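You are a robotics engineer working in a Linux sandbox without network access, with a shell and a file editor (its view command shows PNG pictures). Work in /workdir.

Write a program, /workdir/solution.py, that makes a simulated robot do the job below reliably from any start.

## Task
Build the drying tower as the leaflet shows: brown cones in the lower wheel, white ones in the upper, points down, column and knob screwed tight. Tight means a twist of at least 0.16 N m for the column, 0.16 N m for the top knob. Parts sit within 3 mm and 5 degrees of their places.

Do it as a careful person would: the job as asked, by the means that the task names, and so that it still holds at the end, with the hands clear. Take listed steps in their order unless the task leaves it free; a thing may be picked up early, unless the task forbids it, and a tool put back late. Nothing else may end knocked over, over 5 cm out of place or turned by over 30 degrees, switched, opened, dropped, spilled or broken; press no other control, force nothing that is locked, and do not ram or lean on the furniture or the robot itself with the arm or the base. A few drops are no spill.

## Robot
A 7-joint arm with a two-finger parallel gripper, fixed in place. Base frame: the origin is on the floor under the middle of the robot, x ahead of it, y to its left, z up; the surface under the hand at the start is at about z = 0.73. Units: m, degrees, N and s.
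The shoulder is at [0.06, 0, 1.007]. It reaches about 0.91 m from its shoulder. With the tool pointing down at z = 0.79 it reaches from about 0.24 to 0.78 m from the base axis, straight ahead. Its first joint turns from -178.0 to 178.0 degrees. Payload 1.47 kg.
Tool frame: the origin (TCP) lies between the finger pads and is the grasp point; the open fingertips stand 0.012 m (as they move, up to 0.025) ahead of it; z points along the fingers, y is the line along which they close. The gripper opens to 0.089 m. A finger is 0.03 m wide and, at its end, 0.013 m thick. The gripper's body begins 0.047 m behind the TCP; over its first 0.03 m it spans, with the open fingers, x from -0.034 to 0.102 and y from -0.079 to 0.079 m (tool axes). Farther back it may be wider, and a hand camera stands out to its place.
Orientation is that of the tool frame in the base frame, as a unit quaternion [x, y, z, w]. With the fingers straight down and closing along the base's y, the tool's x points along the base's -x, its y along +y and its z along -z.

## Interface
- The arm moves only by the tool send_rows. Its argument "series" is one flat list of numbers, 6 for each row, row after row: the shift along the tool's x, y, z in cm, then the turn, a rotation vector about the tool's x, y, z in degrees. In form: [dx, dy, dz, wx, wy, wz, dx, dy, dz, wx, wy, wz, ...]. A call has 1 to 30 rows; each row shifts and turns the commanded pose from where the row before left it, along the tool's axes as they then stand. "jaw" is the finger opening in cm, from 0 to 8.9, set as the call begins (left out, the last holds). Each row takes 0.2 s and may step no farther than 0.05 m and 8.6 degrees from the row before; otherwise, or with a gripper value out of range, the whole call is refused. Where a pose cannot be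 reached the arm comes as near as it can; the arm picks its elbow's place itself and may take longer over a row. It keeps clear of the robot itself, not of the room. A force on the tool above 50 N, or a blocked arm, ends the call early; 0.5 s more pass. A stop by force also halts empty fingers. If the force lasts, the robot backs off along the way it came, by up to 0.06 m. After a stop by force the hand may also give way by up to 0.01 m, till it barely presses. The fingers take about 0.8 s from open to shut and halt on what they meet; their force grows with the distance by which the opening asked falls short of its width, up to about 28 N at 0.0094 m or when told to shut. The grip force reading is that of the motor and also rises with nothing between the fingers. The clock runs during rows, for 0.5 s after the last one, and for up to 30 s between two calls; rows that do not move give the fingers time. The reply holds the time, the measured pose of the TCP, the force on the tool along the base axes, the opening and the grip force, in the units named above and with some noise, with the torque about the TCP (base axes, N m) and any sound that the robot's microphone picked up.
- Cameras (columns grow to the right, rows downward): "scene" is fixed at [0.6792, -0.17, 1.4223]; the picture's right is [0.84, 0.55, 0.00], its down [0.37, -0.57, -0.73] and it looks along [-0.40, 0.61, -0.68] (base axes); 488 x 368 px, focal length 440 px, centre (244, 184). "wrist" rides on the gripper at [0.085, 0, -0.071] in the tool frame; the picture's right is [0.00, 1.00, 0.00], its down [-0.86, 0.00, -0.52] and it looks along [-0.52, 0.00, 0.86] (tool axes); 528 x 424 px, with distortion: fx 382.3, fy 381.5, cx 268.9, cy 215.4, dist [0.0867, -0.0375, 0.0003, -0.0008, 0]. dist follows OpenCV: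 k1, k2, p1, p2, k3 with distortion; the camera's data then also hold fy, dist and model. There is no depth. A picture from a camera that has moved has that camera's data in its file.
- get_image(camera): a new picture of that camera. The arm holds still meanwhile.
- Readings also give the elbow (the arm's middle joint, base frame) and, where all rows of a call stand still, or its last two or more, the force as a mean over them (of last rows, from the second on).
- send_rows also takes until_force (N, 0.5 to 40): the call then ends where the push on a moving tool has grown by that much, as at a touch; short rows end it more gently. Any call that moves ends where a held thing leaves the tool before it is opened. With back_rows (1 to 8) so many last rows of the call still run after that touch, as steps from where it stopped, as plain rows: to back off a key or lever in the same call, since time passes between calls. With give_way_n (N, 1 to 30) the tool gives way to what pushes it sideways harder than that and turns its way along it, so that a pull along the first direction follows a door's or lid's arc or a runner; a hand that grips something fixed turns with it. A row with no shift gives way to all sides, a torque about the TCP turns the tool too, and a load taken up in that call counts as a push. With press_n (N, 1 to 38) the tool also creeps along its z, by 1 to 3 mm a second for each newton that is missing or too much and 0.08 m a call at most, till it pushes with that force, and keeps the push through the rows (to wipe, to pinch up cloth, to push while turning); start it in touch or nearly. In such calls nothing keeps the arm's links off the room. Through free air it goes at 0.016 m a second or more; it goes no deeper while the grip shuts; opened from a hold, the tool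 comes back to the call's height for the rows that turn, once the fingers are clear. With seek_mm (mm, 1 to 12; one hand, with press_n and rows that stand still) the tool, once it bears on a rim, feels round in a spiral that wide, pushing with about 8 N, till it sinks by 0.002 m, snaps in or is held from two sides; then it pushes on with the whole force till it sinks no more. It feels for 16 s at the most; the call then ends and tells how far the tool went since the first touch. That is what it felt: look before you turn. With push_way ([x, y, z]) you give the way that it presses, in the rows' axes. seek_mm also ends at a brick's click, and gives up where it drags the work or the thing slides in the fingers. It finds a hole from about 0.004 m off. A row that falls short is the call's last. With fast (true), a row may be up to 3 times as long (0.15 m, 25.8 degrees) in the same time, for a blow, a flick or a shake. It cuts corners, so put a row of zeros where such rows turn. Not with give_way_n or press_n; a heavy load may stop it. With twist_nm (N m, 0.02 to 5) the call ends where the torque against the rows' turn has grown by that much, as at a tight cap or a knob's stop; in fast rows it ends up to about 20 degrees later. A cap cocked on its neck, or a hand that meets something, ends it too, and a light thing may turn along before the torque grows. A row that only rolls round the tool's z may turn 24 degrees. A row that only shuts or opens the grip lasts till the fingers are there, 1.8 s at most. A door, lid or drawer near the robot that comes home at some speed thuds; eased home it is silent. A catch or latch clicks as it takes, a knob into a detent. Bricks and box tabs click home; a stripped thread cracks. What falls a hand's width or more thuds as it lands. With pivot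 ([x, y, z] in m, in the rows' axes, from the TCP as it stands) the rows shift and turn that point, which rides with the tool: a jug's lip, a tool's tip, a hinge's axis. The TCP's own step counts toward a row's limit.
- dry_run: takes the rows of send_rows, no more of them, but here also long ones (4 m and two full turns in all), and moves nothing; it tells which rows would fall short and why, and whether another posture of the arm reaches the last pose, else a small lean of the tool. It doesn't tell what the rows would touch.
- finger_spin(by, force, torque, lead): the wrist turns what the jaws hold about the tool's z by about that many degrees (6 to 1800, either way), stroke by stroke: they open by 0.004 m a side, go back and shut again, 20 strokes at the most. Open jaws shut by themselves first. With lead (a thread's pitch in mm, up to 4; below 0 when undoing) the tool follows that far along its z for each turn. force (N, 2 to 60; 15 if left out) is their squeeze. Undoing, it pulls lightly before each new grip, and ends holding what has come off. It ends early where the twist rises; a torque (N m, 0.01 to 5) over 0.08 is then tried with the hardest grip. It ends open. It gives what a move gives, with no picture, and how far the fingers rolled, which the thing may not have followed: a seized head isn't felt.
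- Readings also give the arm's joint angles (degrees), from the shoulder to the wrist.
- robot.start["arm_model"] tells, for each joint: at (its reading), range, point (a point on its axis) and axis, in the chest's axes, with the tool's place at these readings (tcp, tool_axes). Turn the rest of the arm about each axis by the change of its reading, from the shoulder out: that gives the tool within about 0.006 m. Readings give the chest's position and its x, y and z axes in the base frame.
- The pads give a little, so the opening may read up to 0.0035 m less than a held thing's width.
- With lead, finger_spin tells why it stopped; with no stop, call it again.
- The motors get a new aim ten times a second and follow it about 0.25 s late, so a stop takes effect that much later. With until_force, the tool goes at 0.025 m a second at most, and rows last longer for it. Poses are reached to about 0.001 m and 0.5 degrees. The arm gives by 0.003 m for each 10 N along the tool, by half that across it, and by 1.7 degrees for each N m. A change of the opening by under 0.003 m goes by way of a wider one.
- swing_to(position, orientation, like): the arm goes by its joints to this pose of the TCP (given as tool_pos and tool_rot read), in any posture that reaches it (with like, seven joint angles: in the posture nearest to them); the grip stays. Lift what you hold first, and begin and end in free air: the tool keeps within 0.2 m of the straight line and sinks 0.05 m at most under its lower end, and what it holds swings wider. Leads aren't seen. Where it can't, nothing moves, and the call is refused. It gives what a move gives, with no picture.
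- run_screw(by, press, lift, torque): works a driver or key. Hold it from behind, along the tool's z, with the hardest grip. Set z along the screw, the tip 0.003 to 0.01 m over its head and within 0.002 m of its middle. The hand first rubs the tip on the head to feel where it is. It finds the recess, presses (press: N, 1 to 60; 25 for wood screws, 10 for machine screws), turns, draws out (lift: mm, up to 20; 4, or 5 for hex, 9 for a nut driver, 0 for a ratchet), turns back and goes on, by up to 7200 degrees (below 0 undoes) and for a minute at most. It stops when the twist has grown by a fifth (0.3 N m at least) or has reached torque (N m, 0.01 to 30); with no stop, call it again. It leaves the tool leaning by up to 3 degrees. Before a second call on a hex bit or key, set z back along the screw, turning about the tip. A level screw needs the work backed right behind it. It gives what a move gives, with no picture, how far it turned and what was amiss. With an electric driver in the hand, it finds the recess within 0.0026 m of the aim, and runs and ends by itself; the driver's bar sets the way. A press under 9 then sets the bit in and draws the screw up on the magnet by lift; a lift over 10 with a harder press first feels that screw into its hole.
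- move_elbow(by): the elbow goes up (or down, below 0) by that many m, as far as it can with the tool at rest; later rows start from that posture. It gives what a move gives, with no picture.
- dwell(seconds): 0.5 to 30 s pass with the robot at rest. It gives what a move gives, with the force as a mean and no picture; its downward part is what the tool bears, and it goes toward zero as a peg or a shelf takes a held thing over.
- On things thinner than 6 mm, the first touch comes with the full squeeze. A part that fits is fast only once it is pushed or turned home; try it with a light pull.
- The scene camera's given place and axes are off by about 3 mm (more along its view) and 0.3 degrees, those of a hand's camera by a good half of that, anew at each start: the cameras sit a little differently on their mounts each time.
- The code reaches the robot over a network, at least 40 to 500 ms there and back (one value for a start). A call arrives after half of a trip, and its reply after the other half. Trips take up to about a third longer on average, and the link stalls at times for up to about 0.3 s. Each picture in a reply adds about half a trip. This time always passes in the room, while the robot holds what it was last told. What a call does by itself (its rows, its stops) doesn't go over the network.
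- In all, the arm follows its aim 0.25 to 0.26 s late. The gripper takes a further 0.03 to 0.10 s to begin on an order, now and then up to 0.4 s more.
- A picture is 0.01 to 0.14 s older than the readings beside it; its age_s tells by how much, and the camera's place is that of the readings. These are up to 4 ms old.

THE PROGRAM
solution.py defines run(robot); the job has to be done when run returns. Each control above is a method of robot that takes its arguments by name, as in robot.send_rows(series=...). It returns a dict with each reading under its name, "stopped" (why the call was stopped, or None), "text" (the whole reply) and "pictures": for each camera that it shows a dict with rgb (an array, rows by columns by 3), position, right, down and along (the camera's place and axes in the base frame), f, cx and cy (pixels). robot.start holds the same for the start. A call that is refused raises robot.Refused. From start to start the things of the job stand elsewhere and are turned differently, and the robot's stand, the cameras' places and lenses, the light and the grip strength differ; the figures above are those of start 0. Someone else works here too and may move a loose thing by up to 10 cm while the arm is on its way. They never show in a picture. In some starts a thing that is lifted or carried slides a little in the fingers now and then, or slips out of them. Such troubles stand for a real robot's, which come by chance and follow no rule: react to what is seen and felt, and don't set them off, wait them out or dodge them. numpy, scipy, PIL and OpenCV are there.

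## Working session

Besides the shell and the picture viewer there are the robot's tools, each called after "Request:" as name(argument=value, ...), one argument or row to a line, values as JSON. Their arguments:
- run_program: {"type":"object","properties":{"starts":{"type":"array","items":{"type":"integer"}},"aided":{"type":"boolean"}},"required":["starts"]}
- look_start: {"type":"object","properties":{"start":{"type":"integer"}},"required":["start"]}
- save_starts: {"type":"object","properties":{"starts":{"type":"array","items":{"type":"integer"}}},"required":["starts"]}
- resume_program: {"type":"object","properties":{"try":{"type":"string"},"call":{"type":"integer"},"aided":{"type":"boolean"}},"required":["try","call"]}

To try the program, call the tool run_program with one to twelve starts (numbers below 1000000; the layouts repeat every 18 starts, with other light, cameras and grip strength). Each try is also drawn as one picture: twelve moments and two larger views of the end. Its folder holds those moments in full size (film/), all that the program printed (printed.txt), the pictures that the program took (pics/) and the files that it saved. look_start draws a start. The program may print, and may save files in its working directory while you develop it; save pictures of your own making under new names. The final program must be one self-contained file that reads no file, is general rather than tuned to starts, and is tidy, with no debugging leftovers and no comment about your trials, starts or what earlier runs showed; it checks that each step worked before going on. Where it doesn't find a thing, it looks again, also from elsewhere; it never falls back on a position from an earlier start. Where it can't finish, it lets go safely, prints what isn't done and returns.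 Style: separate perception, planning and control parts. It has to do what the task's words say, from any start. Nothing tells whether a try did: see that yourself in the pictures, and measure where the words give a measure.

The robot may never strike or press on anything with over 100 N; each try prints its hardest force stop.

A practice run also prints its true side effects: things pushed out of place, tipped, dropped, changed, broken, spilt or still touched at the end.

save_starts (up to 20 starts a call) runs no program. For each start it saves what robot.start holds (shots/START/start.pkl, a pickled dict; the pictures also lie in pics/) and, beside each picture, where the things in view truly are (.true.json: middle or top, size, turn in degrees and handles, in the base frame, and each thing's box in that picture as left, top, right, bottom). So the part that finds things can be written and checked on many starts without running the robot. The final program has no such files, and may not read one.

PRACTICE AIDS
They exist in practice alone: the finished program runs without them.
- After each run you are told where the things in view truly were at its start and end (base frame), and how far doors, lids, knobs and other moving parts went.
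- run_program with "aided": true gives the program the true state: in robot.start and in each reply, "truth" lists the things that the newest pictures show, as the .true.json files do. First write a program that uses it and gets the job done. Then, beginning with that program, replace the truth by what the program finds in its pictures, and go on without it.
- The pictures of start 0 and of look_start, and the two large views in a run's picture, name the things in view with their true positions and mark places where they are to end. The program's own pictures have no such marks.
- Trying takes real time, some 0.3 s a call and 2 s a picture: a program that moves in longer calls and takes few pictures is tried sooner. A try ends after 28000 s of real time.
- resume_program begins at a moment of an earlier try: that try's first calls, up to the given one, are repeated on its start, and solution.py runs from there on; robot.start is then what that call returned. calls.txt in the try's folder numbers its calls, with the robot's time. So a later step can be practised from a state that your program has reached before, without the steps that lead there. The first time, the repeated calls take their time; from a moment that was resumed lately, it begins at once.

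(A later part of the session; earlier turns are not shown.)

```bash
cd /workdir; cat > solution.py <<'E'
import numpy as np
from scipy.spatial.transform import Rotation as Rot
def ori(yaw,tilt=0):
    return Rot.from_euler('z',yaw,degrees=True)*Rot.from_euler('y',-tilt,degrees=True)*Rot.from_quat([0,1,0,0])
CAM=np.array([.085,0,-.071]); AL=np.array([-.516,0,.8566])
def look(robot,p,dist,yaw,tilt):
    R=ori(yaw,tilt)
    pos=np.array(p)-R.apply(AL)*dist-R.apply(CAM)
    try:
        r=robot.swing_to(position=[float(x) for x in pos],orientation=[float(x) for x in R.as_quat()])
        print(r['text'])
        r=robot.get_image(camera='wrist')
    except robot.Refused as e:
        print('refused',e)
def run(robot):
    c=np.array([0.608,0.59,0.865]); u=np.array([.704,-.711,0]); v=np.array([.711*.47,.704*.47,.88])
    look(robot,c,0.42,45,30)
    for b in (.09,0.01,-.07):
        for a in (-.13,0,.13):
            look(robot,c+a*u+b*v,0.19 if b>-.05 else .2,45,30 if b>-.05 else 22)
E
```

```text
(no output)
```

Request:
run_program(
  starts=[0],
  aided=true,
)

```text
start 0: the program ran to its end; ended at 20 s after 20 calls; force stops 0; side effects: none; picture: runs/003_start0/film.png
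truly, at the start (base frame, m): tower foot middle [0.254, 0.35, 0.765], turned -80.0 degrees; cone wheel middle [0.414, 0.527, 0.75], turned -33.0 degrees; cone wheel middle [0.229, 0.634, 0.75], turned -43.0 degrees; brown cone middle [0.431, 0.297, 0.78], turned -41.0 degrees; brown cone middle [0.46, 0.272, 0.78], turned -41.0 degrees; brown cone middle [0.489, 0.248, 0.78], turned -41.0 degrees; brown cone middle [0.517, 0.223, 0.78], turned -41.0 degrees; brown cone middle [0.546, 0.198, 0.78], turned -41.0 degrees; white cone middle [0.46, 0.331, 0.78], turned -41.0 degrees; white cone middle [0.489, 0.307, 0.78], turned -41.0 degrees; white cone middle [0.518, 0.282, 0.78], turned -41.0 degrees; white cone middle [0.547, 0.257, 0.78], turned -41.0 degrees; white cone middle [0.576, 0.233, 0.78], turned -41.0 degrees; column middle [0.031, 0.634, 0.786], turned -31.0 degrees; top knob middle [0.163, 0.55, 0.741], turned -73.0 degrees; carrying block middle [0.503, 0.265, 0.745], turned -41.0 degrees
truly, at the end (base frame, m): tower foot middle [0.254, 0.35, 0.765], turned -80.0 degrees; cone wheel middle [0.414, 0.527, 0.75], turned -33.0 degrees; cone wheel middle [0.229, 0.634, 0.75], turned -43.0 degrees; brown cone middle [0.431, 0.297, 0.78], turned -41.0 degrees; brown cone middle [0.46, 0.272, 0.78], turned -41.0 degrees; brown cone middle [0.489, 0.248, 0.78], turned -41.0 degrees; brown cone middle [0.517, 0.223, 0.78], turned -41.0 degrees; brown cone middle [0.546, 0.198, 0.78], turned -41.0 degrees; white cone middle [0.46, 0.331, 0.78], turned -41.0 degrees; white cone middle [0.489, 0.307, 0.78], turned -41.0 degrees; white cone middle [0.518, 0.282, 0.78], turned -41.0 degrees; white cone middle [0.547, 0.257, 0.78], turned -41.0 degrees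; white cone middle [0.576, 0.233, 0.78], turned -41.0 degrees; top knob middle [0.163, 0.55, 0.741], turned -73.0 degrees; leaflet middle [0.623, 0.596, 0.863], turned -46.0 degrees; carrying block middle [0.503, 0.265, 0.745], turned -41.0 degrees
: [0.2, 0.0, -0.1]
moment: [0.0, 0.01, 0.03]
opening: 0.0889
grip_force: 0.1
joint angles: [17.6, 57.9, 50.0, 44.3, -43.3, 60.2, -174.2]
elbow: [0.3019, 0.119, 1.1339]
chest position: [-0.0002, 0.0001, 1.0068]
chest axes: [[1.0, -0.0001, 0.0], [0.0001, 1.0, 0.0], [0.0, 0.0, 1.0]]
time_s: 10.2
tool_pos: [0.4801, 0.6446, 0.947]
tool_rot: [-0.369, 0.893, 0.099, 0.237]
force: [-0.2, 0.1, -0.1]
moment: [-0.02, -0.04, -0.04]
opening: 0.0889
grip_force: 0.1
joint angles: [35.8, 48.8, 37.2, 67.5, -46.3, 46.7, -144.1]
elbow: [0.242, 0.169, 1.1692]
chest position: [-0.0002, 0.0001, 1.0068]
chest axes: [[1.0, 0.0, 0.0], [0.0, 1.0, 0.0], [0.0, 0.0, 1.0]]
time_s: 11.6
tool_pos: [0.5719, 0.5526, 0.9474]
tool_rot: [-0.369, 0.893, 0.099, 0.238]
force: [0.1, 0.1, 0.6]
moment: [-0.01, -0.02, 0.01]
opening: 0.0889
grip_force: 0.0
joint angles: [16.3, 48.5, 47.7, 74.7, -49.7, 44.3, -152.2]
elbow: [0.284, 0.1051, 1.1736]
chest position: [-0.0002, 0.0001, 1.0068]
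chest axes: [[1.0, -0.0002, 0.0], [0.0002, 1.0, 0.0], [0.0, 0.0, 1.0]]
time_s: 13.6
tool_pos: [0.6624, 0.4616, 0.9468]
tool_rot: [-0.37, 0.893, 0.099, 0.238]
force: [0.2, 0.0, 0.7]
moment: [0.0, 0.02, -0.01]
opening: 0.0889
grip_force: 0.1
joint angles: [5.1, 51.0, 50.0, 72.6, -45.5, 43.9, -166.4]
elbow: [0.3055, 0.0639, 1.1661]
chest position: [-0.0002, 0.0001, 1.0068]
chest axes: [[1.0, 0.0, 0.0], [0.0, 1.0, 0.0], [0.0, 0.0, 1.0]]
time_s: 15.8
tool_pos: [0.4561, 0.6203, 0.8889]
tool_rot: [-0.374, 0.907, 0.075, 0.177]
force: [0.0, -0.9, -0.3]
moment: [0.0, 0.02, 0.02]
opening: 0.0889
grip_force: 0.1
joint angles: [30.1, 52.2, 45.3, 72.9, -51.4, 51.3, -140.9]
elbow: [0.2612, 0.1603, 1.157]
chest position: [-0.0002, 0.0001, 1.0068]
chest axes: [[1.0, 0.0, 0.0], [0.0, 1.0, 0.0], [0.0, 0.0, 1.0]]
time_s: 17.9
tool_pos: [0.545, 0.5298, 0.89]
tool_rot: [-0.373, 0.908, 0.074, 0.177]
force: [0.4, 0.5, -0.4]
moment: [0.01, -0.02, -0.01]
opening: 0.0889
grip_force: 0.1
joint angles: [15.0, 49.0, 47.3, 80.4, -48.4, 46.6, -151.3]
elbow: [0.2848, 0.1018, 1.1708]
chest position: [-0.0002, 0.0001, 1.0068]
chest axes: [[1.0, 0.0, 0.0], [0.0, 1.0, 0.0], [0.0, 0.0, 1.0]]
time_s: 19.9
tool_pos: [0.6369, 0.4367, 0.8894]
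tool_rot: [-0.374, 0.907, 0.074, 0.177]
force: [0.4, -0.2, -0.6]
moment: [0.05, -0.02, -0.02]
opening: 0.0889
grip_force: 0.1
joint angles: [3.4, 51.0, 48.8, 78.7, -44.9, 46.2, -165.4]
elbow: [0.3079, 0.0537, 1.1638]
chest position: [-0.0002, 0.0001, 1.0068]
chest axes: [[1.0, 0.0, 0.0], [0.0, 1.0, 0.0], [0.0, 0.0, 1.0]]
```

```bash
cd /workdir; ls -R runs/003_start0; cat runs/003_start0/calls.txt; python3 -c "
from PIL import Image
import glob
f=sorted(glob.glob('runs/003_start0/pics/*wrist.png'))
print(f)
Image.open(f[-10]).rotate(180).resize((528*3,424*3),Image.LANCZOS).save('tmp/l0.png')
W=Image.new('RGB',(528*3,424*3))
for i,x in enumerate(f[-9:]):
    W.paste(Image.open(x).rotate(180),((i%3)*528,(i//3)*424))
W.save('tmp/l1.png')
"
```

```text
runs/003_start0:
calls.txt
film
film.png
pics
printed.txt
solution.py

runs/003_start0/film:
00_0s.png
01_0s.png
02_5s.png
03_5s.png
04_5s.png
05_12s.png
06_12s.png
07_18s.png
08_18s.png
09_18s.png
10_20s.png
11_20s.png

runs/003_start0/pics:
000_scene.json
000_scene.png
000_wrist.json
000_wrist.png
002_wrist.json
002_wrist.png
005_wrist.json
005_wrist.png
007_wrist.json
007_wrist.png
009_wrist.json
009_wrist.png
011_wrist.json
011_wrist.png
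014_wrist.json
014_wrist.png
016_wrist.json
016_wrist.png
018_wrist.json
018_wrist.png
021_wrist.json
021_wrist.png
023_wrist.json
023_wrist.png
1 1.9 s swing_to
2 2.0 s get_image
3 5.4 s swing_to
4 5.5 s get_image
5 6.8 s swing_to
6 6.8 s get_image
7 7.9 s swing_to
8 8.0 s get_image
9 10.2 s swing_to
10 10.3 s get_image
11 11.6 s swing_to
12 11.7 s get_image
13 13.6 s swing_to
14 13.7 s get_image
15 15.8 s swing_to
16 15.8 s get_image
17 17.9 s swing_to
18 18.0 s get_image
19 19.9 s swing_to
20 19.9 s get_image
['runs/003_start0/pics/000_wrist.png', 'runs/003_start0/pics/002_wrist.png', 'runs/003_start0/pics/005_wrist.png', 'runs/003_start0/pics/007_wrist.png', 'runs/003_start0/pics/009_wrist.png', 'runs/003_start0/pics/011_wrist.png', 'runs/003_start0/pics/014_wrist.png', 'runs/003_start0/pics/016_wrist.png', 'runs/003_start0/pics/018_wrist.png', 'runs/003_start0/pics/021_wrist.png', 'runs/003_start0/pics/023_wrist.png']
```

View /workdir/tmp/l0.png

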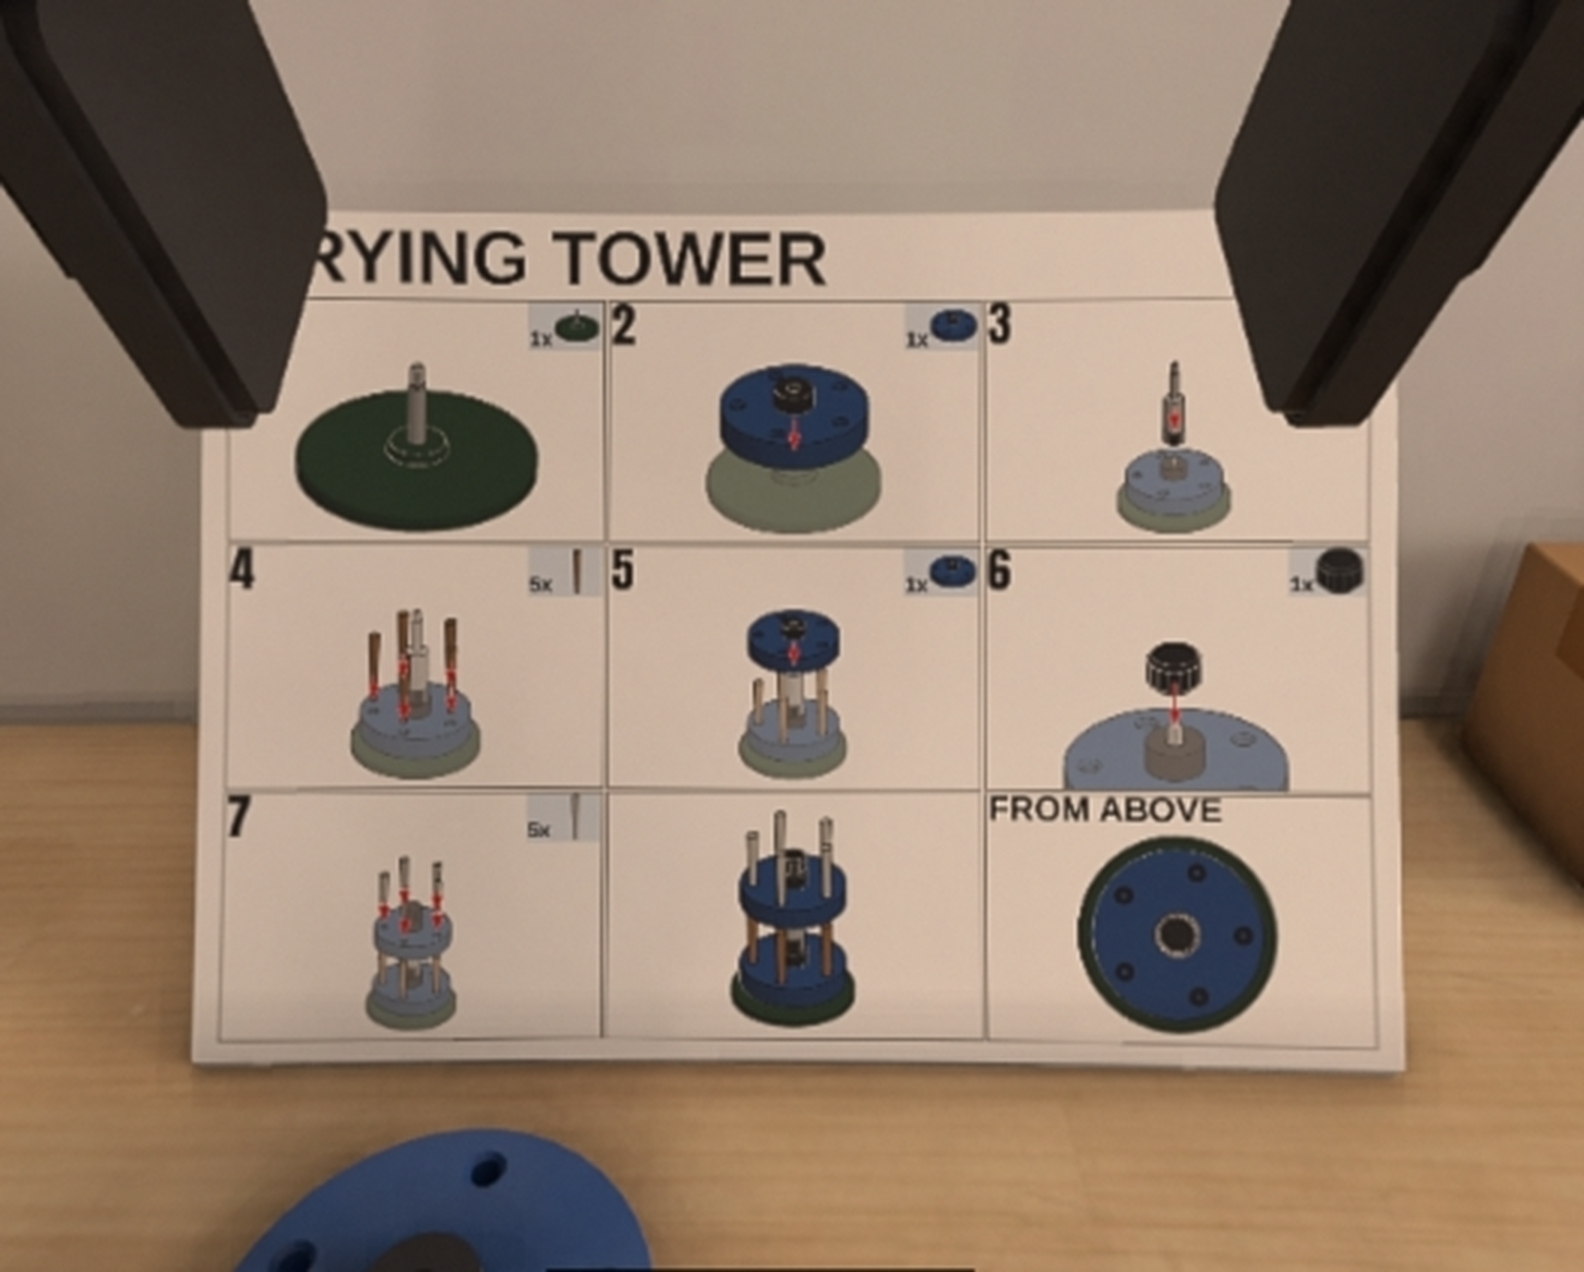

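View /workdir/tmp/l1.png

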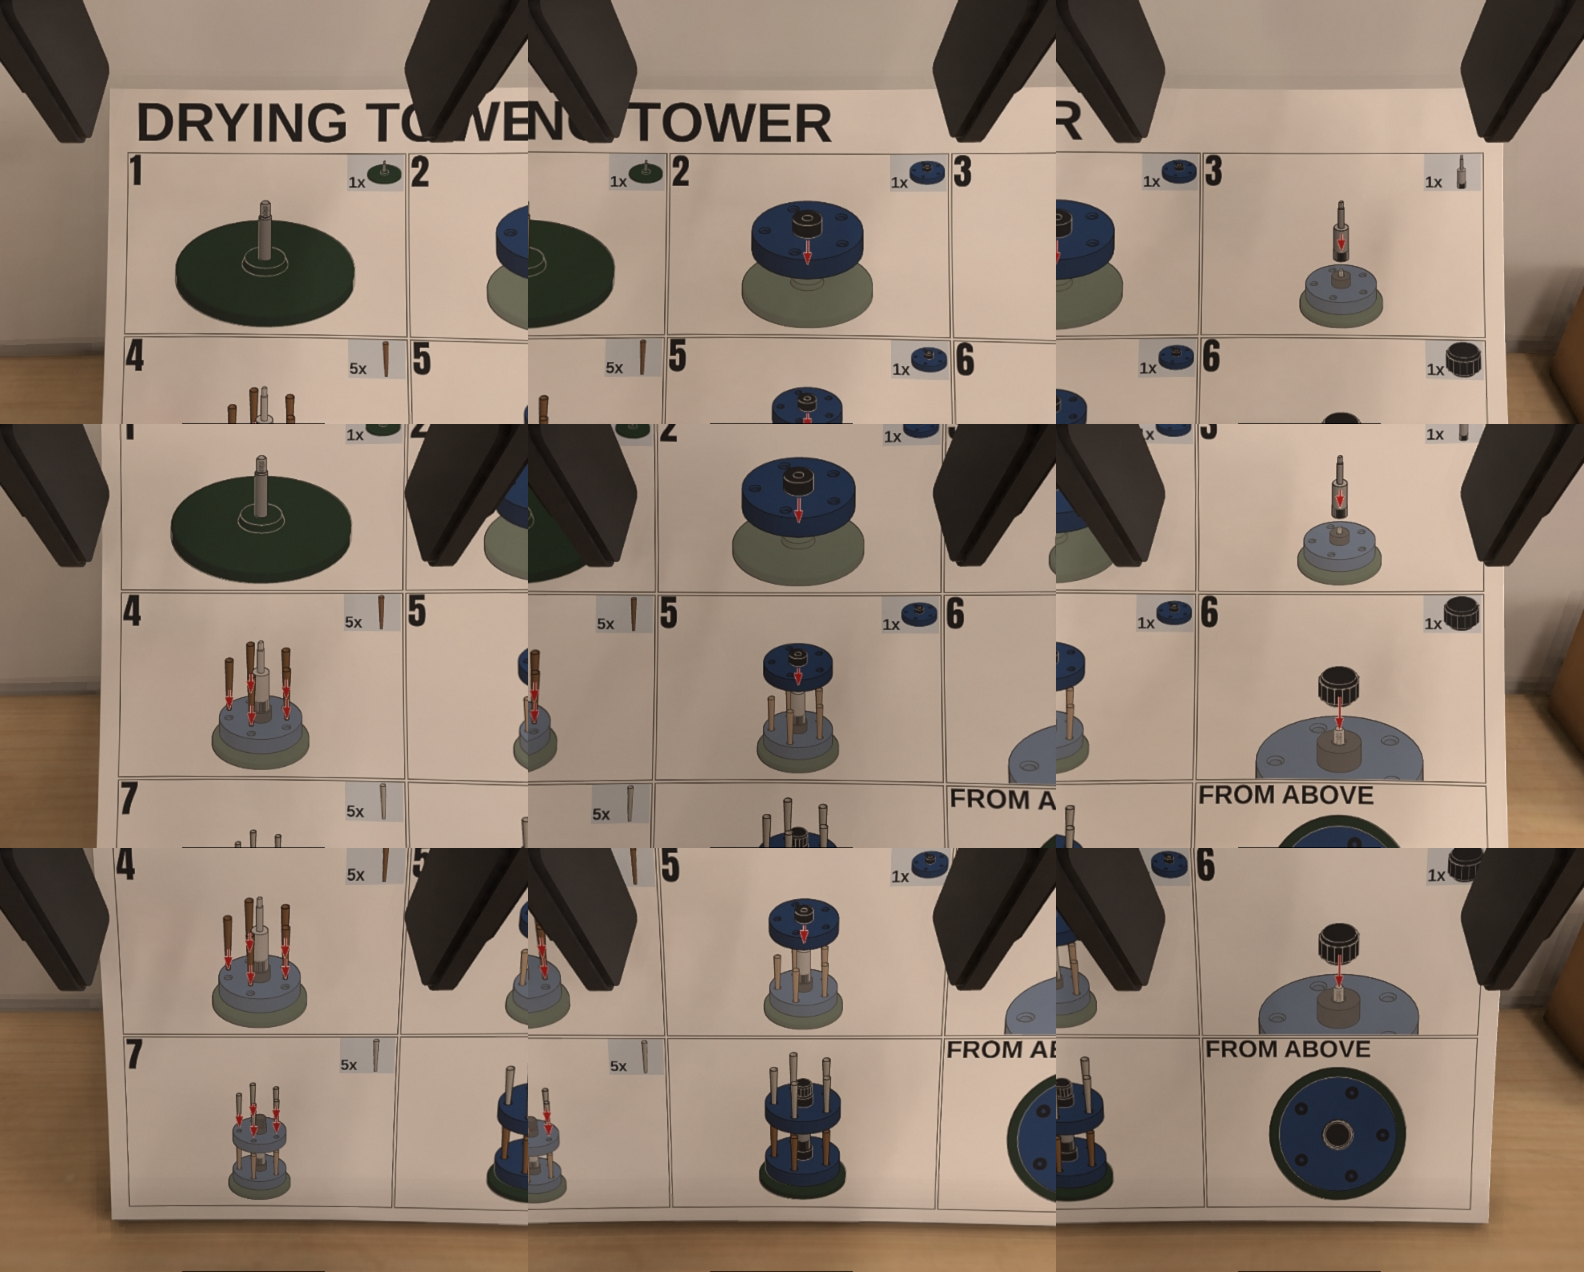

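View /workdir/runs/003_start0/film.png

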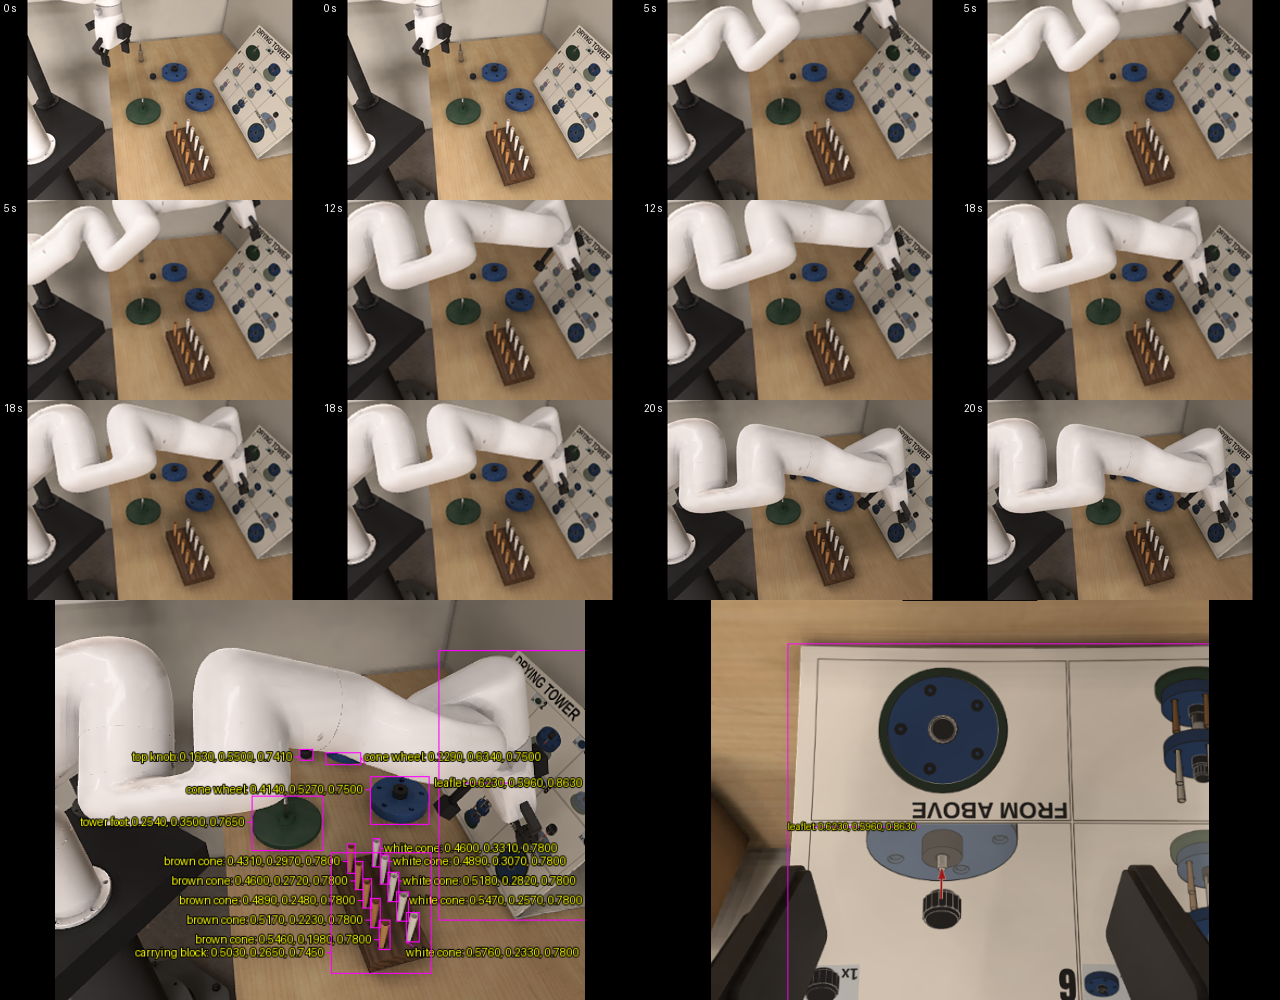

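```bash
cd /workdir; cat > solution.py <<'E'
import numpy as np
from scipy.spatial.transform import Rotation as Rot
def ori(yaw,tilt=0):
    return Rot.from_euler('z',yaw,degrees=True)*Rot.from_euler('y',-tilt,degrees=True)*Rot.from_quat([0,1,0,0])
CAM=np.array([.085,0,-.071]); AL=np.array([-.516,0,.8566])
def look(robot,p,dist,yaw,tilt):
    R=ori(yaw,tilt)
    pos=np.array(p)-R.apply(AL)*dist-R.apply(CAM)
    try:
        r=robot.swing_to(position=[float(x) for x in pos],orientation=[float(x) for x in R.as_quat()])
        r=robot.dwell(seconds=0.5)
        print(r['tool_pos'],r['joint angles'])
        r=robot.get_image(camera='wrist')
        print(r.keys())
    except robot.Refused as e:
        print('refused',e)
def run(robot):
    look(robot,[.254,.35,.77],0.17,60,0)
    look(robot,[.254,.35,.77],0.19,60,-28)
    look(robot,[.414,.527,.76],0.17,56,0)
    look(robot,[.414,.527,.76],0.19,56,25)
    look(robot,[.414,.527,.76],0.19,0,-20)
    look(robot,[.163,.55,.745],0.13,80,0)
    look(robot,[.163,.55,.745],0.15,80,25)
    look(robot,[.031,.634,.80],0.20,92,25)
    look(robot,[.031,.634,.80],0.17,92,35)
    look(robot,[.031,.634,.82],0.17,92,0)
    look(robot,[.254,.35,.95],0.2,60,0)
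    look(robot,[.503,.265,.80],0.2,49,0)
    look(robot,[.503,.265,.80],0.2,49,25)
    look(robot,[.503,.265,.80],0.22,49,-28)
E
```

```text
(no output)
```

Request:
run_program(
  starts=[0],
  aided=true,
)

```text
start 0: the program ran to its end; ended at 44 s after 42 calls; force stops 0; side effects: none; picture: runs/004_start0/film.png
truly, at the start (base frame, m): tower foot middle [0.254, 0.35, 0.765], turned -80.0 degrees; cone wheel middle [0.414, 0.527, 0.75], turned -33.0 degrees; cone wheel middle [0.229, 0.634, 0.75], turned -43.0 degrees; brown cone middle [0.431, 0.297, 0.78], turned -41.0 degrees; brown cone middle [0.46, 0.272, 0.78], turned -41.0 degrees; brown cone middle [0.489, 0.248, 0.78], turned -41.0 degrees; brown cone middle [0.517, 0.223, 0.78], turned -41.0 degrees; brown cone middle [0.546, 0.198, 0.78], turned -41.0 degrees; white cone middle [0.46, 0.331, 0.78], turned -41.0 degrees; white cone middle [0.489, 0.307, 0.78], turned -41.0 degrees; white cone middle [0.518, 0.282, 0.78], turned -41.0 degrees; white cone middle [0.547, 0.257, 0.78], turned -41.0 degrees; white cone middle [0.576, 0.233, 0.78], turned -41.0 degrees; column middle [0.031, 0.634, 0.786], turned -31.0 degrees; top knob middle [0.163, 0.55, 0.741], turned -73.0 degrees; carrying block middle [0.503, 0.265, 0.745], turned -41.0 degrees
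truly, at the end (base frame, m): tower foot middle [0.254, 0.35, 0.765], turned -80.0 degrees; cone wheel middle [0.414, 0.527, 0.75], turned -33.0 degrees; cone wheel middle [0.229, 0.634, 0.75], turned -43.0 degrees; brown cone middle [0.431, 0.297, 0.78], turned -41.0 degrees; brown cone middle [0.46, 0.272, 0.78], turned -41.0 degrees; brown cone middle [0.489, 0.248, 0.78], turned -41.0 degrees; brown cone middle [0.517, 0.223, 0.78], turned -41.0 degrees; brown cone middle [0.546, 0.198, 0.78], turned -41.0 degrees; white cone middle [0.46, 0.331, 0.78], turned -41.0 degrees; white cone middle [0.489, 0.307, 0.78], turned -41.0 degrees; white cone middle [0.518, 0.282, 0.78], turned -41.0 degrees; white cone middle [0.547, 0.257, 0.78], turned -41.0 degrees; white cone middle [0.576, 0.233, 0.78], turned -41.0 degrees; column middle [0.031, 0.634, 0.786], turned -31.0 degrees; top knob middle [0.163, 0.55, 0.741], turned -73.0 degrees; carrying block middle [0.503, 0.265, 0.745], turned -41.0 degrees
[0.2523, 0.3478, 0.8448] [-40.5, 11.6, 101.4, 141.5, -17.5, 42.0, -165.8]
dict_keys(['stopped', 'text', 'taken', 'truth', 'pictures'])
[0.2698, 0.3773, 0.8573] [14.2, 35.6, 55.8, 103.7, -23.3, 85.4, -160.0]
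dict_keys(['stopped', 'text', 'taken', 'truth', 'pictures'])
[0.4124, 0.5245, 0.8345] [23.7, 49.7, 47.1, 81.5, -38.0, 65.4, -159.3]
dict_keys(['stopped', 'text', 'taken', 'truth', 'pictures'])
[0.3861, 0.4853, 0.8371] [8.3, 30.4, 47.0, 119.9, -56.6, 21.0, -139.2]
dict_keys(['stopped', 'text', 'taken', 'truth', 'pictures'])
[0.4336, 0.5273, 0.8507] [42.5, 57.7, 14.5, 49.6, 3.5, 86.3, -128.8]
dict_keys(['stopped', 'text', 'taken', 'truth', 'pictures'])
[0.1661, 0.568, 0.7856] [34.7, 50.9, 55.8, 98.6, -48.9, 58.2, -151.4]
dict_keys(['stopped', 'text', 'taken', 'truth', 'pictures'])
[0.1603, 0.5332, 0.8003] [25.1, 32.7, 50.0, 126.4, -74.6, 18.6, -125.7]
dict_keys(['stopped', 'text', 'taken', 'truth', 'pictures'])
[0.033, 0.5755, 0.8837] [29.2, 31.5, 66.2, 120.6, -57.8, 30.8, -139.1]
dict_keys(['stopped', 'text', 'taken', 'truth', 'pictures'])
[0.0327, 0.5894, 0.8595] [39.9, 29.5, 49.9, 121.4, -81.2, 14.9, -117.2]
dict_keys(['stopped', 'text', 'taken', 'truth', 'pictures'])
[0.0311, 0.6315, 0.8944] [55.3, 51.1, 59.5, 77.0, -43.6, 75.8, -157.1]
dict_keys(['stopped', 'text', 'taken', 'truth', 'pictures'])
[0.2452, 0.3346, 1.05] [-45.2, 39.9, 125.9, 120.2, -31.5, 86.7, -149.6]
dict_keys(['stopped', 'text', 'taken', 'truth', 'pictures'])
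[0.4911, 0.251, 0.9001] [-35.6, 83.4, 106.3, 110.1, -77.9, 102.8, -152.2]
dict_keys(['stopped', 'text', 'taken', 'truth', 'pictures'])
[0.4648, 0.221, 0.8826] [-62.9, 93.2, 103.3, 140.3, -93.7, 79.0, -151.1]
dict_keys(['stopped', 'text', 'taken', 'truth', 'pictures'])
[0.5231, 0.288, 0.9172] [8.6, 92.0, 127.9, 56.8, -107.3, 147.1, -165.3]
dict_keys(['stopped', 'text', 'taken', 'truth', 'pictures'])
```

```bash
cd /workdir; cat > tmp/mont.py <<'E'
import sys,glob
from PIL import Image,ImageDraw
def mont(files,out,cols=3,crop=None,scale=1,rot=False):
    ims=[]
    for x in files:
        im=Image.open(x).convert('RGB')
        if crop: im=im.crop(crop)
        if rot: im=im.rotate(180)
        im=im.resize((int(im.width*scale),int(im.height*scale)),Image.LANCZOS)
        ImageDraw.Draw(im).text((3,3),x.split('/')[-1],fill=(255,255,0))
        ims.append(im)
    w=max(i.width for i in ims);h=max(i.height for i in ims)
    W=Image.new('RGB',(w*cols,h*((len(ims)+cols-1)//cols)))
    for i,im in enumerate(ims): W.paste(im,((i%cols)*w,(i//cols)*h))
    W.save(out)
E
cd /workdir; python3 -c "
import sys; sys.path.insert(0,'tmp')
from mont import *
f=sorted(glob.glob('runs/004_start0/pics/*wrist.png'))[1:]
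print(f)
mont(f[:6],'tmp/m0.png',3,rot=True)
mont(f[6:],'tmp/m1.png',3,rot=True)
"
```

```text
['runs/004_start0/pics/003_wrist.png', 'runs/004_start0/pics/007_wrist.png', 'runs/004_start0/pics/010_wrist.png', 'runs/004_start0/pics/014_wrist.png', 'runs/004_start0/pics/017_wrist.png', 'runs/004_start0/pics/021_wrist.png', 'runs/004_start0/pics/024_wrist.png', 'runs/004_start0/pics/028_wrist.png', 'runs/004_start0/pics/031_wrist.png', 'runs/004_start0/pics/035_wrist.png', 'runs/004_start0/pics/038_wrist.png', 'runs/004_start0/pics/042_wrist.png', 'runs/004_start0/pics/046_wrist.png', 'runs/004_start0/pics/049_wrist.png']
```

View /workdir/tmp/m0.png

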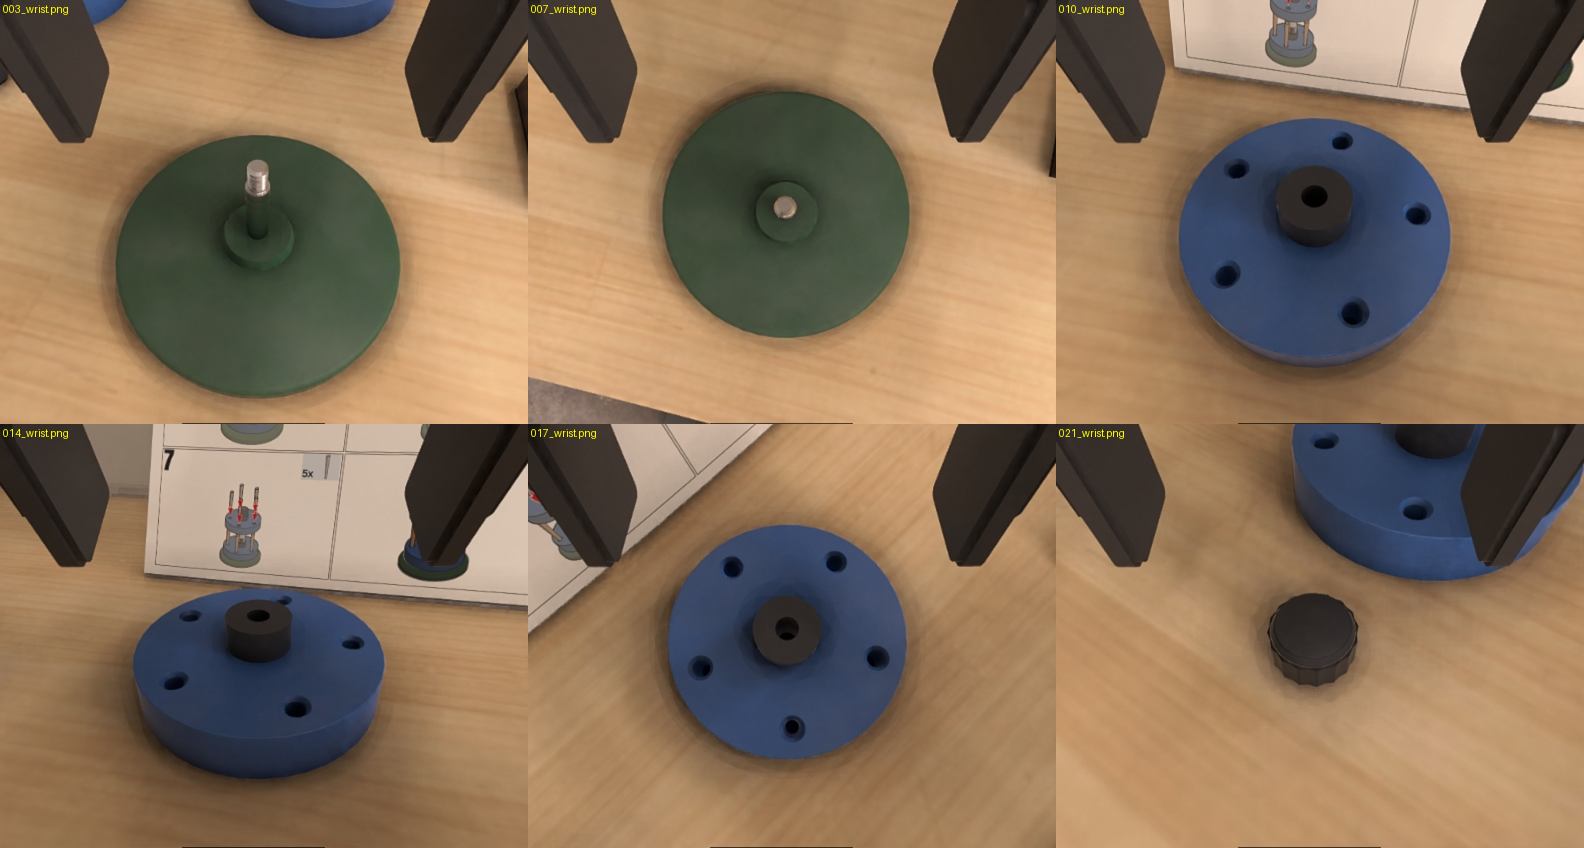

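View /workdir/tmp/m1.png

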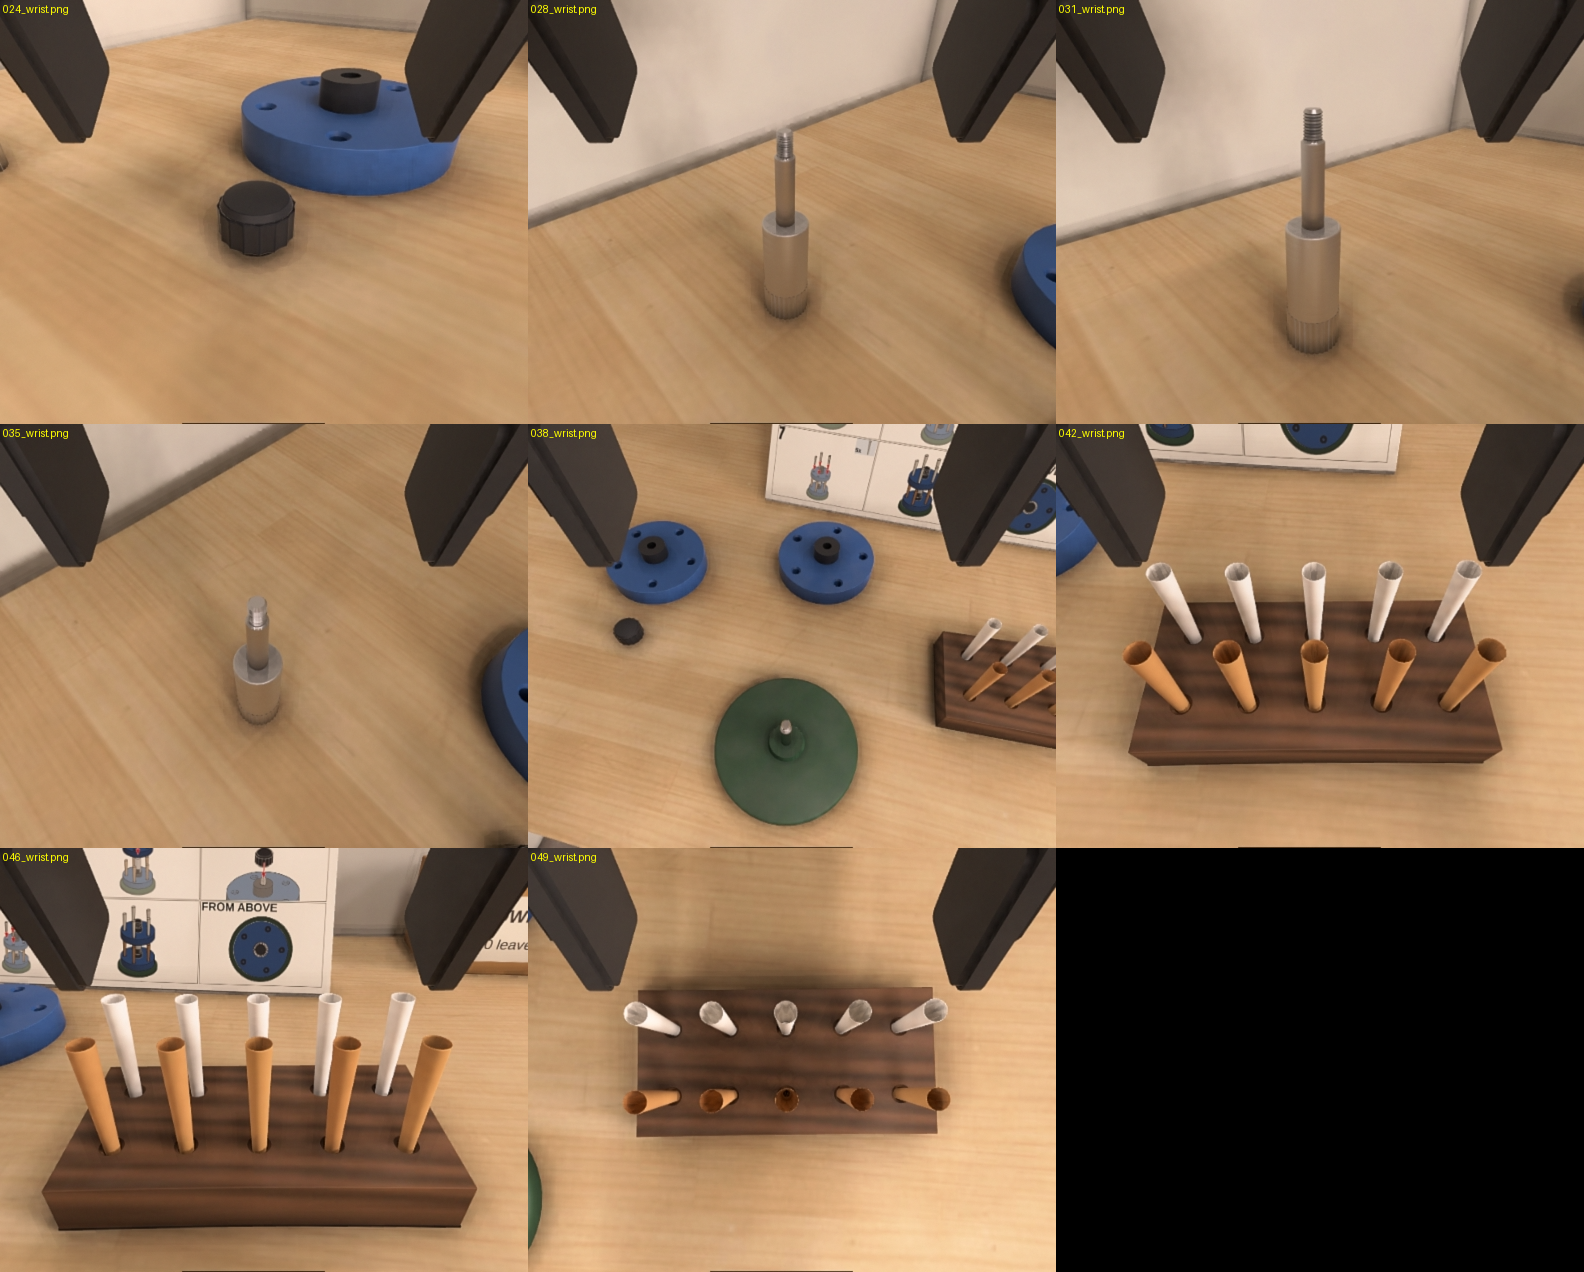

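```bash
cd /workdir; cat > tmp/geo.py <<'E'
import numpy as np, json, cv2
from PIL import Image
def load(p):
    j=json.load(open(p+'.json')); j={k:(np.array(v) if isinstance(v,list) else v) for k,v in j.items()}
    j['rgb']=np.array(Image.open(p+'.png').convert('RGB')); return j
def proj(c,P):
    d=np.asarray(P)-c['position']; z=d@c['along']; x=d@c['right']/z; y=d@c['down']/z
    if 'dist' in c:
        k1,k2,p1,p2,k3=c['dist']; r2=x*x+y*y; g=1+k1*r2+k2*r2*r2
        x,y=x*g+2*p1*x*y+p2*(r2+2*x*x), y*g+p1*(r2+2*y*y)+2*p2*x*y
    return np.stack([c['cx']+c['f']*x,c['cy']+c.get('fy',c['f'])*y],-1)
def zoom(c,box,s,circles=(),gamma=0.7):
    x0,y0,x1,y1=box
    im=cv2.resize(c['rgb'][y0:y1,x0:x1],None,fx=s,fy=s,interpolation=cv2.INTER_CUBIC)
    im=(255*(im/255.)**gamma).astype(np.uint8)
    for (x,y,z,r) in circles:
        a=np.linspace(0,2*np.pi,48,endpoint=False)
        uv=proj(c,np.stack([x+r*np.cos(a),y+r*np.sin(a),z+0*a],1))
        for u,v in (uv+0.5-[x0,y0])*s: cv2.circle(im,(int(u),int(v)),1,(255,0,0),-1)
    return im[::-1,::-1]
E
cat > tmp/a.py <<'E'
import sys; sys.path.insert(0,'tmp')
from geo import *
import pickle
from scipy.spatial.transform import Rotation as Rot
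for s in range(18):
    d=pickle.load(open(f'shots/{s}/start.pkl','rb')); w=d['pictures']['wrist']; R=Rot.from_quat(d['tool_rot'])
    print(s,R.inv().apply(w['position']-d['tool_pos']).round(4),R.inv().apply(w['along']).round(4),w['f'],w['fy'],w['cx'],w['cy'],w['dist'])
P='runs/004_start0/pics/%03d_wrist'
ims=[]
x,y=.254,.35
ims.append(zoom(load(P%3),(110,20,430,300),2.5,[(x,y,.73+z,r) for z,r in [(0,.07),(.01,.07),(.01,.017),(.018,.016),(.018,.005),(.059,.005),(.071,.004)]]))
x,y=.414,.527
ims.append(zoom(load(P%14),(110,20,430,300),2.5,[(x,y,.73+z,r) for z,r in [(0,.06),(.024,.06),(.024,.015),(.04,.015),(.04,.005)]]))
x,y=.031,.634
ims.append(zoom(load(P%31),(110,50,430,330),2.5,[(x,y,.73+z,r) for z,r in [(0,.013),(.016,.013),(.06,.012),(.06,.005),(.101,.005),(.113,.004)]]))
x,y=.163,.55
ims.append(zoom(load(P%24),(210,150,338,262),6.25,[(x,y,.73+z,r) for z,r in [(0,.015),(.018,.015),(.023,.012)]]))
Image.fromarray(np.vstack([np.hstack(ims[:2]),np.hstack(ims[2:])])).save('tmp/m0.png')
E
python3 tmp/a.py
```

```text
0 [ 0.0846  0.0003 -0.071 ] [-5.159e-01  4.000e-04  8.566e-01] 382.3 381.5 268.9 215.4 [ 0.0867 -0.0375  0.0003 -0.0008  0.    ]
1 [ 0.0846  0.0006 -0.0714] [-5.165e-01  2.000e-04  8.563e-01] 382.3 381.5 268.9 215.4 [ 0.0867 -0.0375  0.0003 -0.0008  0.    ]
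2 [ 0.0858 -0.0003 -0.0717] [-0.5172 -0.0014  0.8559] 382.3 381.5 268.9 215.4 [ 0.0867 -0.0375  0.0003 -0.0008  0.    ]
3 [ 0.0854 -0.0003 -0.0711] [-5.168e-01 -6.000e-04  8.561e-01] 382.3 381.5 268.9 215.4 [ 0.0867 -0.0375  0.0003 -0.0008  0.    ]
4 [ 0.0853 -0.0006 -0.0712] [-5.165e-01  4.000e-04  8.563e-01] 382.3 381.5 268.9 215.4 [ 0.0867 -0.0375  0.0003 -0.0008  0.    ]
5 [ 0.0845 -0.0002 -0.071 ] [-5.172e-01  3.000e-04  8.558e-01] 382.3 381.5 268.9 215.4 [ 0.0867 -0.0375  0.0003 -0.0008  0.    ]
6 [ 0.0847 -0.0004 -0.0712] [-5.165e-01  5.000e-04  8.563e-01] 382.3 381.5 268.9 215.4 [ 0.0867 -0.0375  0.0003 -0.0008  0.    ]
7 [ 0.0842  0.0006 -0.0713] [-0.5175  0.0013  0.8557] 382.3 381.5 268.9 215.4 [ 0.0867 -0.0375  0.0003 -0.0008  0.    ]
8 [ 0.0852 -0.001  -0.0713] [-0.5181 -0.0014  0.8554] 382.3 381.5 268.9 215.4 [ 0.0867 -0.0375  0.0003 -0.0008  0.    ]
9 [ 0.0854 -0.0001 -0.0714] [-5.187e-01  8.000e-04  8.549e-01] 382.3 381.5 268.9 215.4 [ 0.0867 -0.0375  0.0003 -0.0008  0.    ]
10 [ 0.0853  0.0005 -0.0713] [-0.5181  0.      0.8553] 382.3 381.5 268.9 215.4 [ 0.0867 -0.0375  0.0003 -0.0008  0.    ]
11 [ 0.0857 -0.0003 -0.0713] [-0.5189  0.001   0.8549] 382.3 381.5 268.9 215.4 [ 0.0867 -0.0375  0.0003 -0.0008  0.    ]
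12 [ 0.0847 -0.0004 -0.0716] [-5.168e-01 -2.000e-04  8.561e-01] 382.3 381.5 268.9 215.4 [ 0.0867 -0.0375  0.0003 -0.0008  0.    ]
13 [ 0.0855  0.0007 -0.0713] [-0.5157  0.0011  0.8567] 382.3 381.5 268.9 215.4 [ 0.0867 -0.0375  0.0003 -0.0008  0.    ]
14 [ 0.0848 -0.0001 -0.0712] [-0.5163 -0.0011  0.8565] 382.3 381.5 268.9 215.4 [ 0.0867 -0.0375  0.0003 -0.0008  0.    ]
15 [ 0.0853  0.0005 -0.0716] [-5.174e-01 -2.000e-04  8.557e-01] 382.3 381.5 268.9 215.4 [ 0.0867 -0.0375  0.0003 -0.0008  0.    ]
16 [ 0.0845 -0.0003 -0.0717] [-5.157e-01 -4.000e-04  8.567e-01] 382.3 381.5 268.9 215.4 [ 0.0867 -0.0375  0.0003 -0.0008  0.    ]
17 [ 0.0851 -0.0004 -0.0712] [-0.5163  0.0017  0.8564] 382.3 381.5 268.9 215.4 [ 0.0867 -0.0375  0.0003 -0.0008  0.    ]
```

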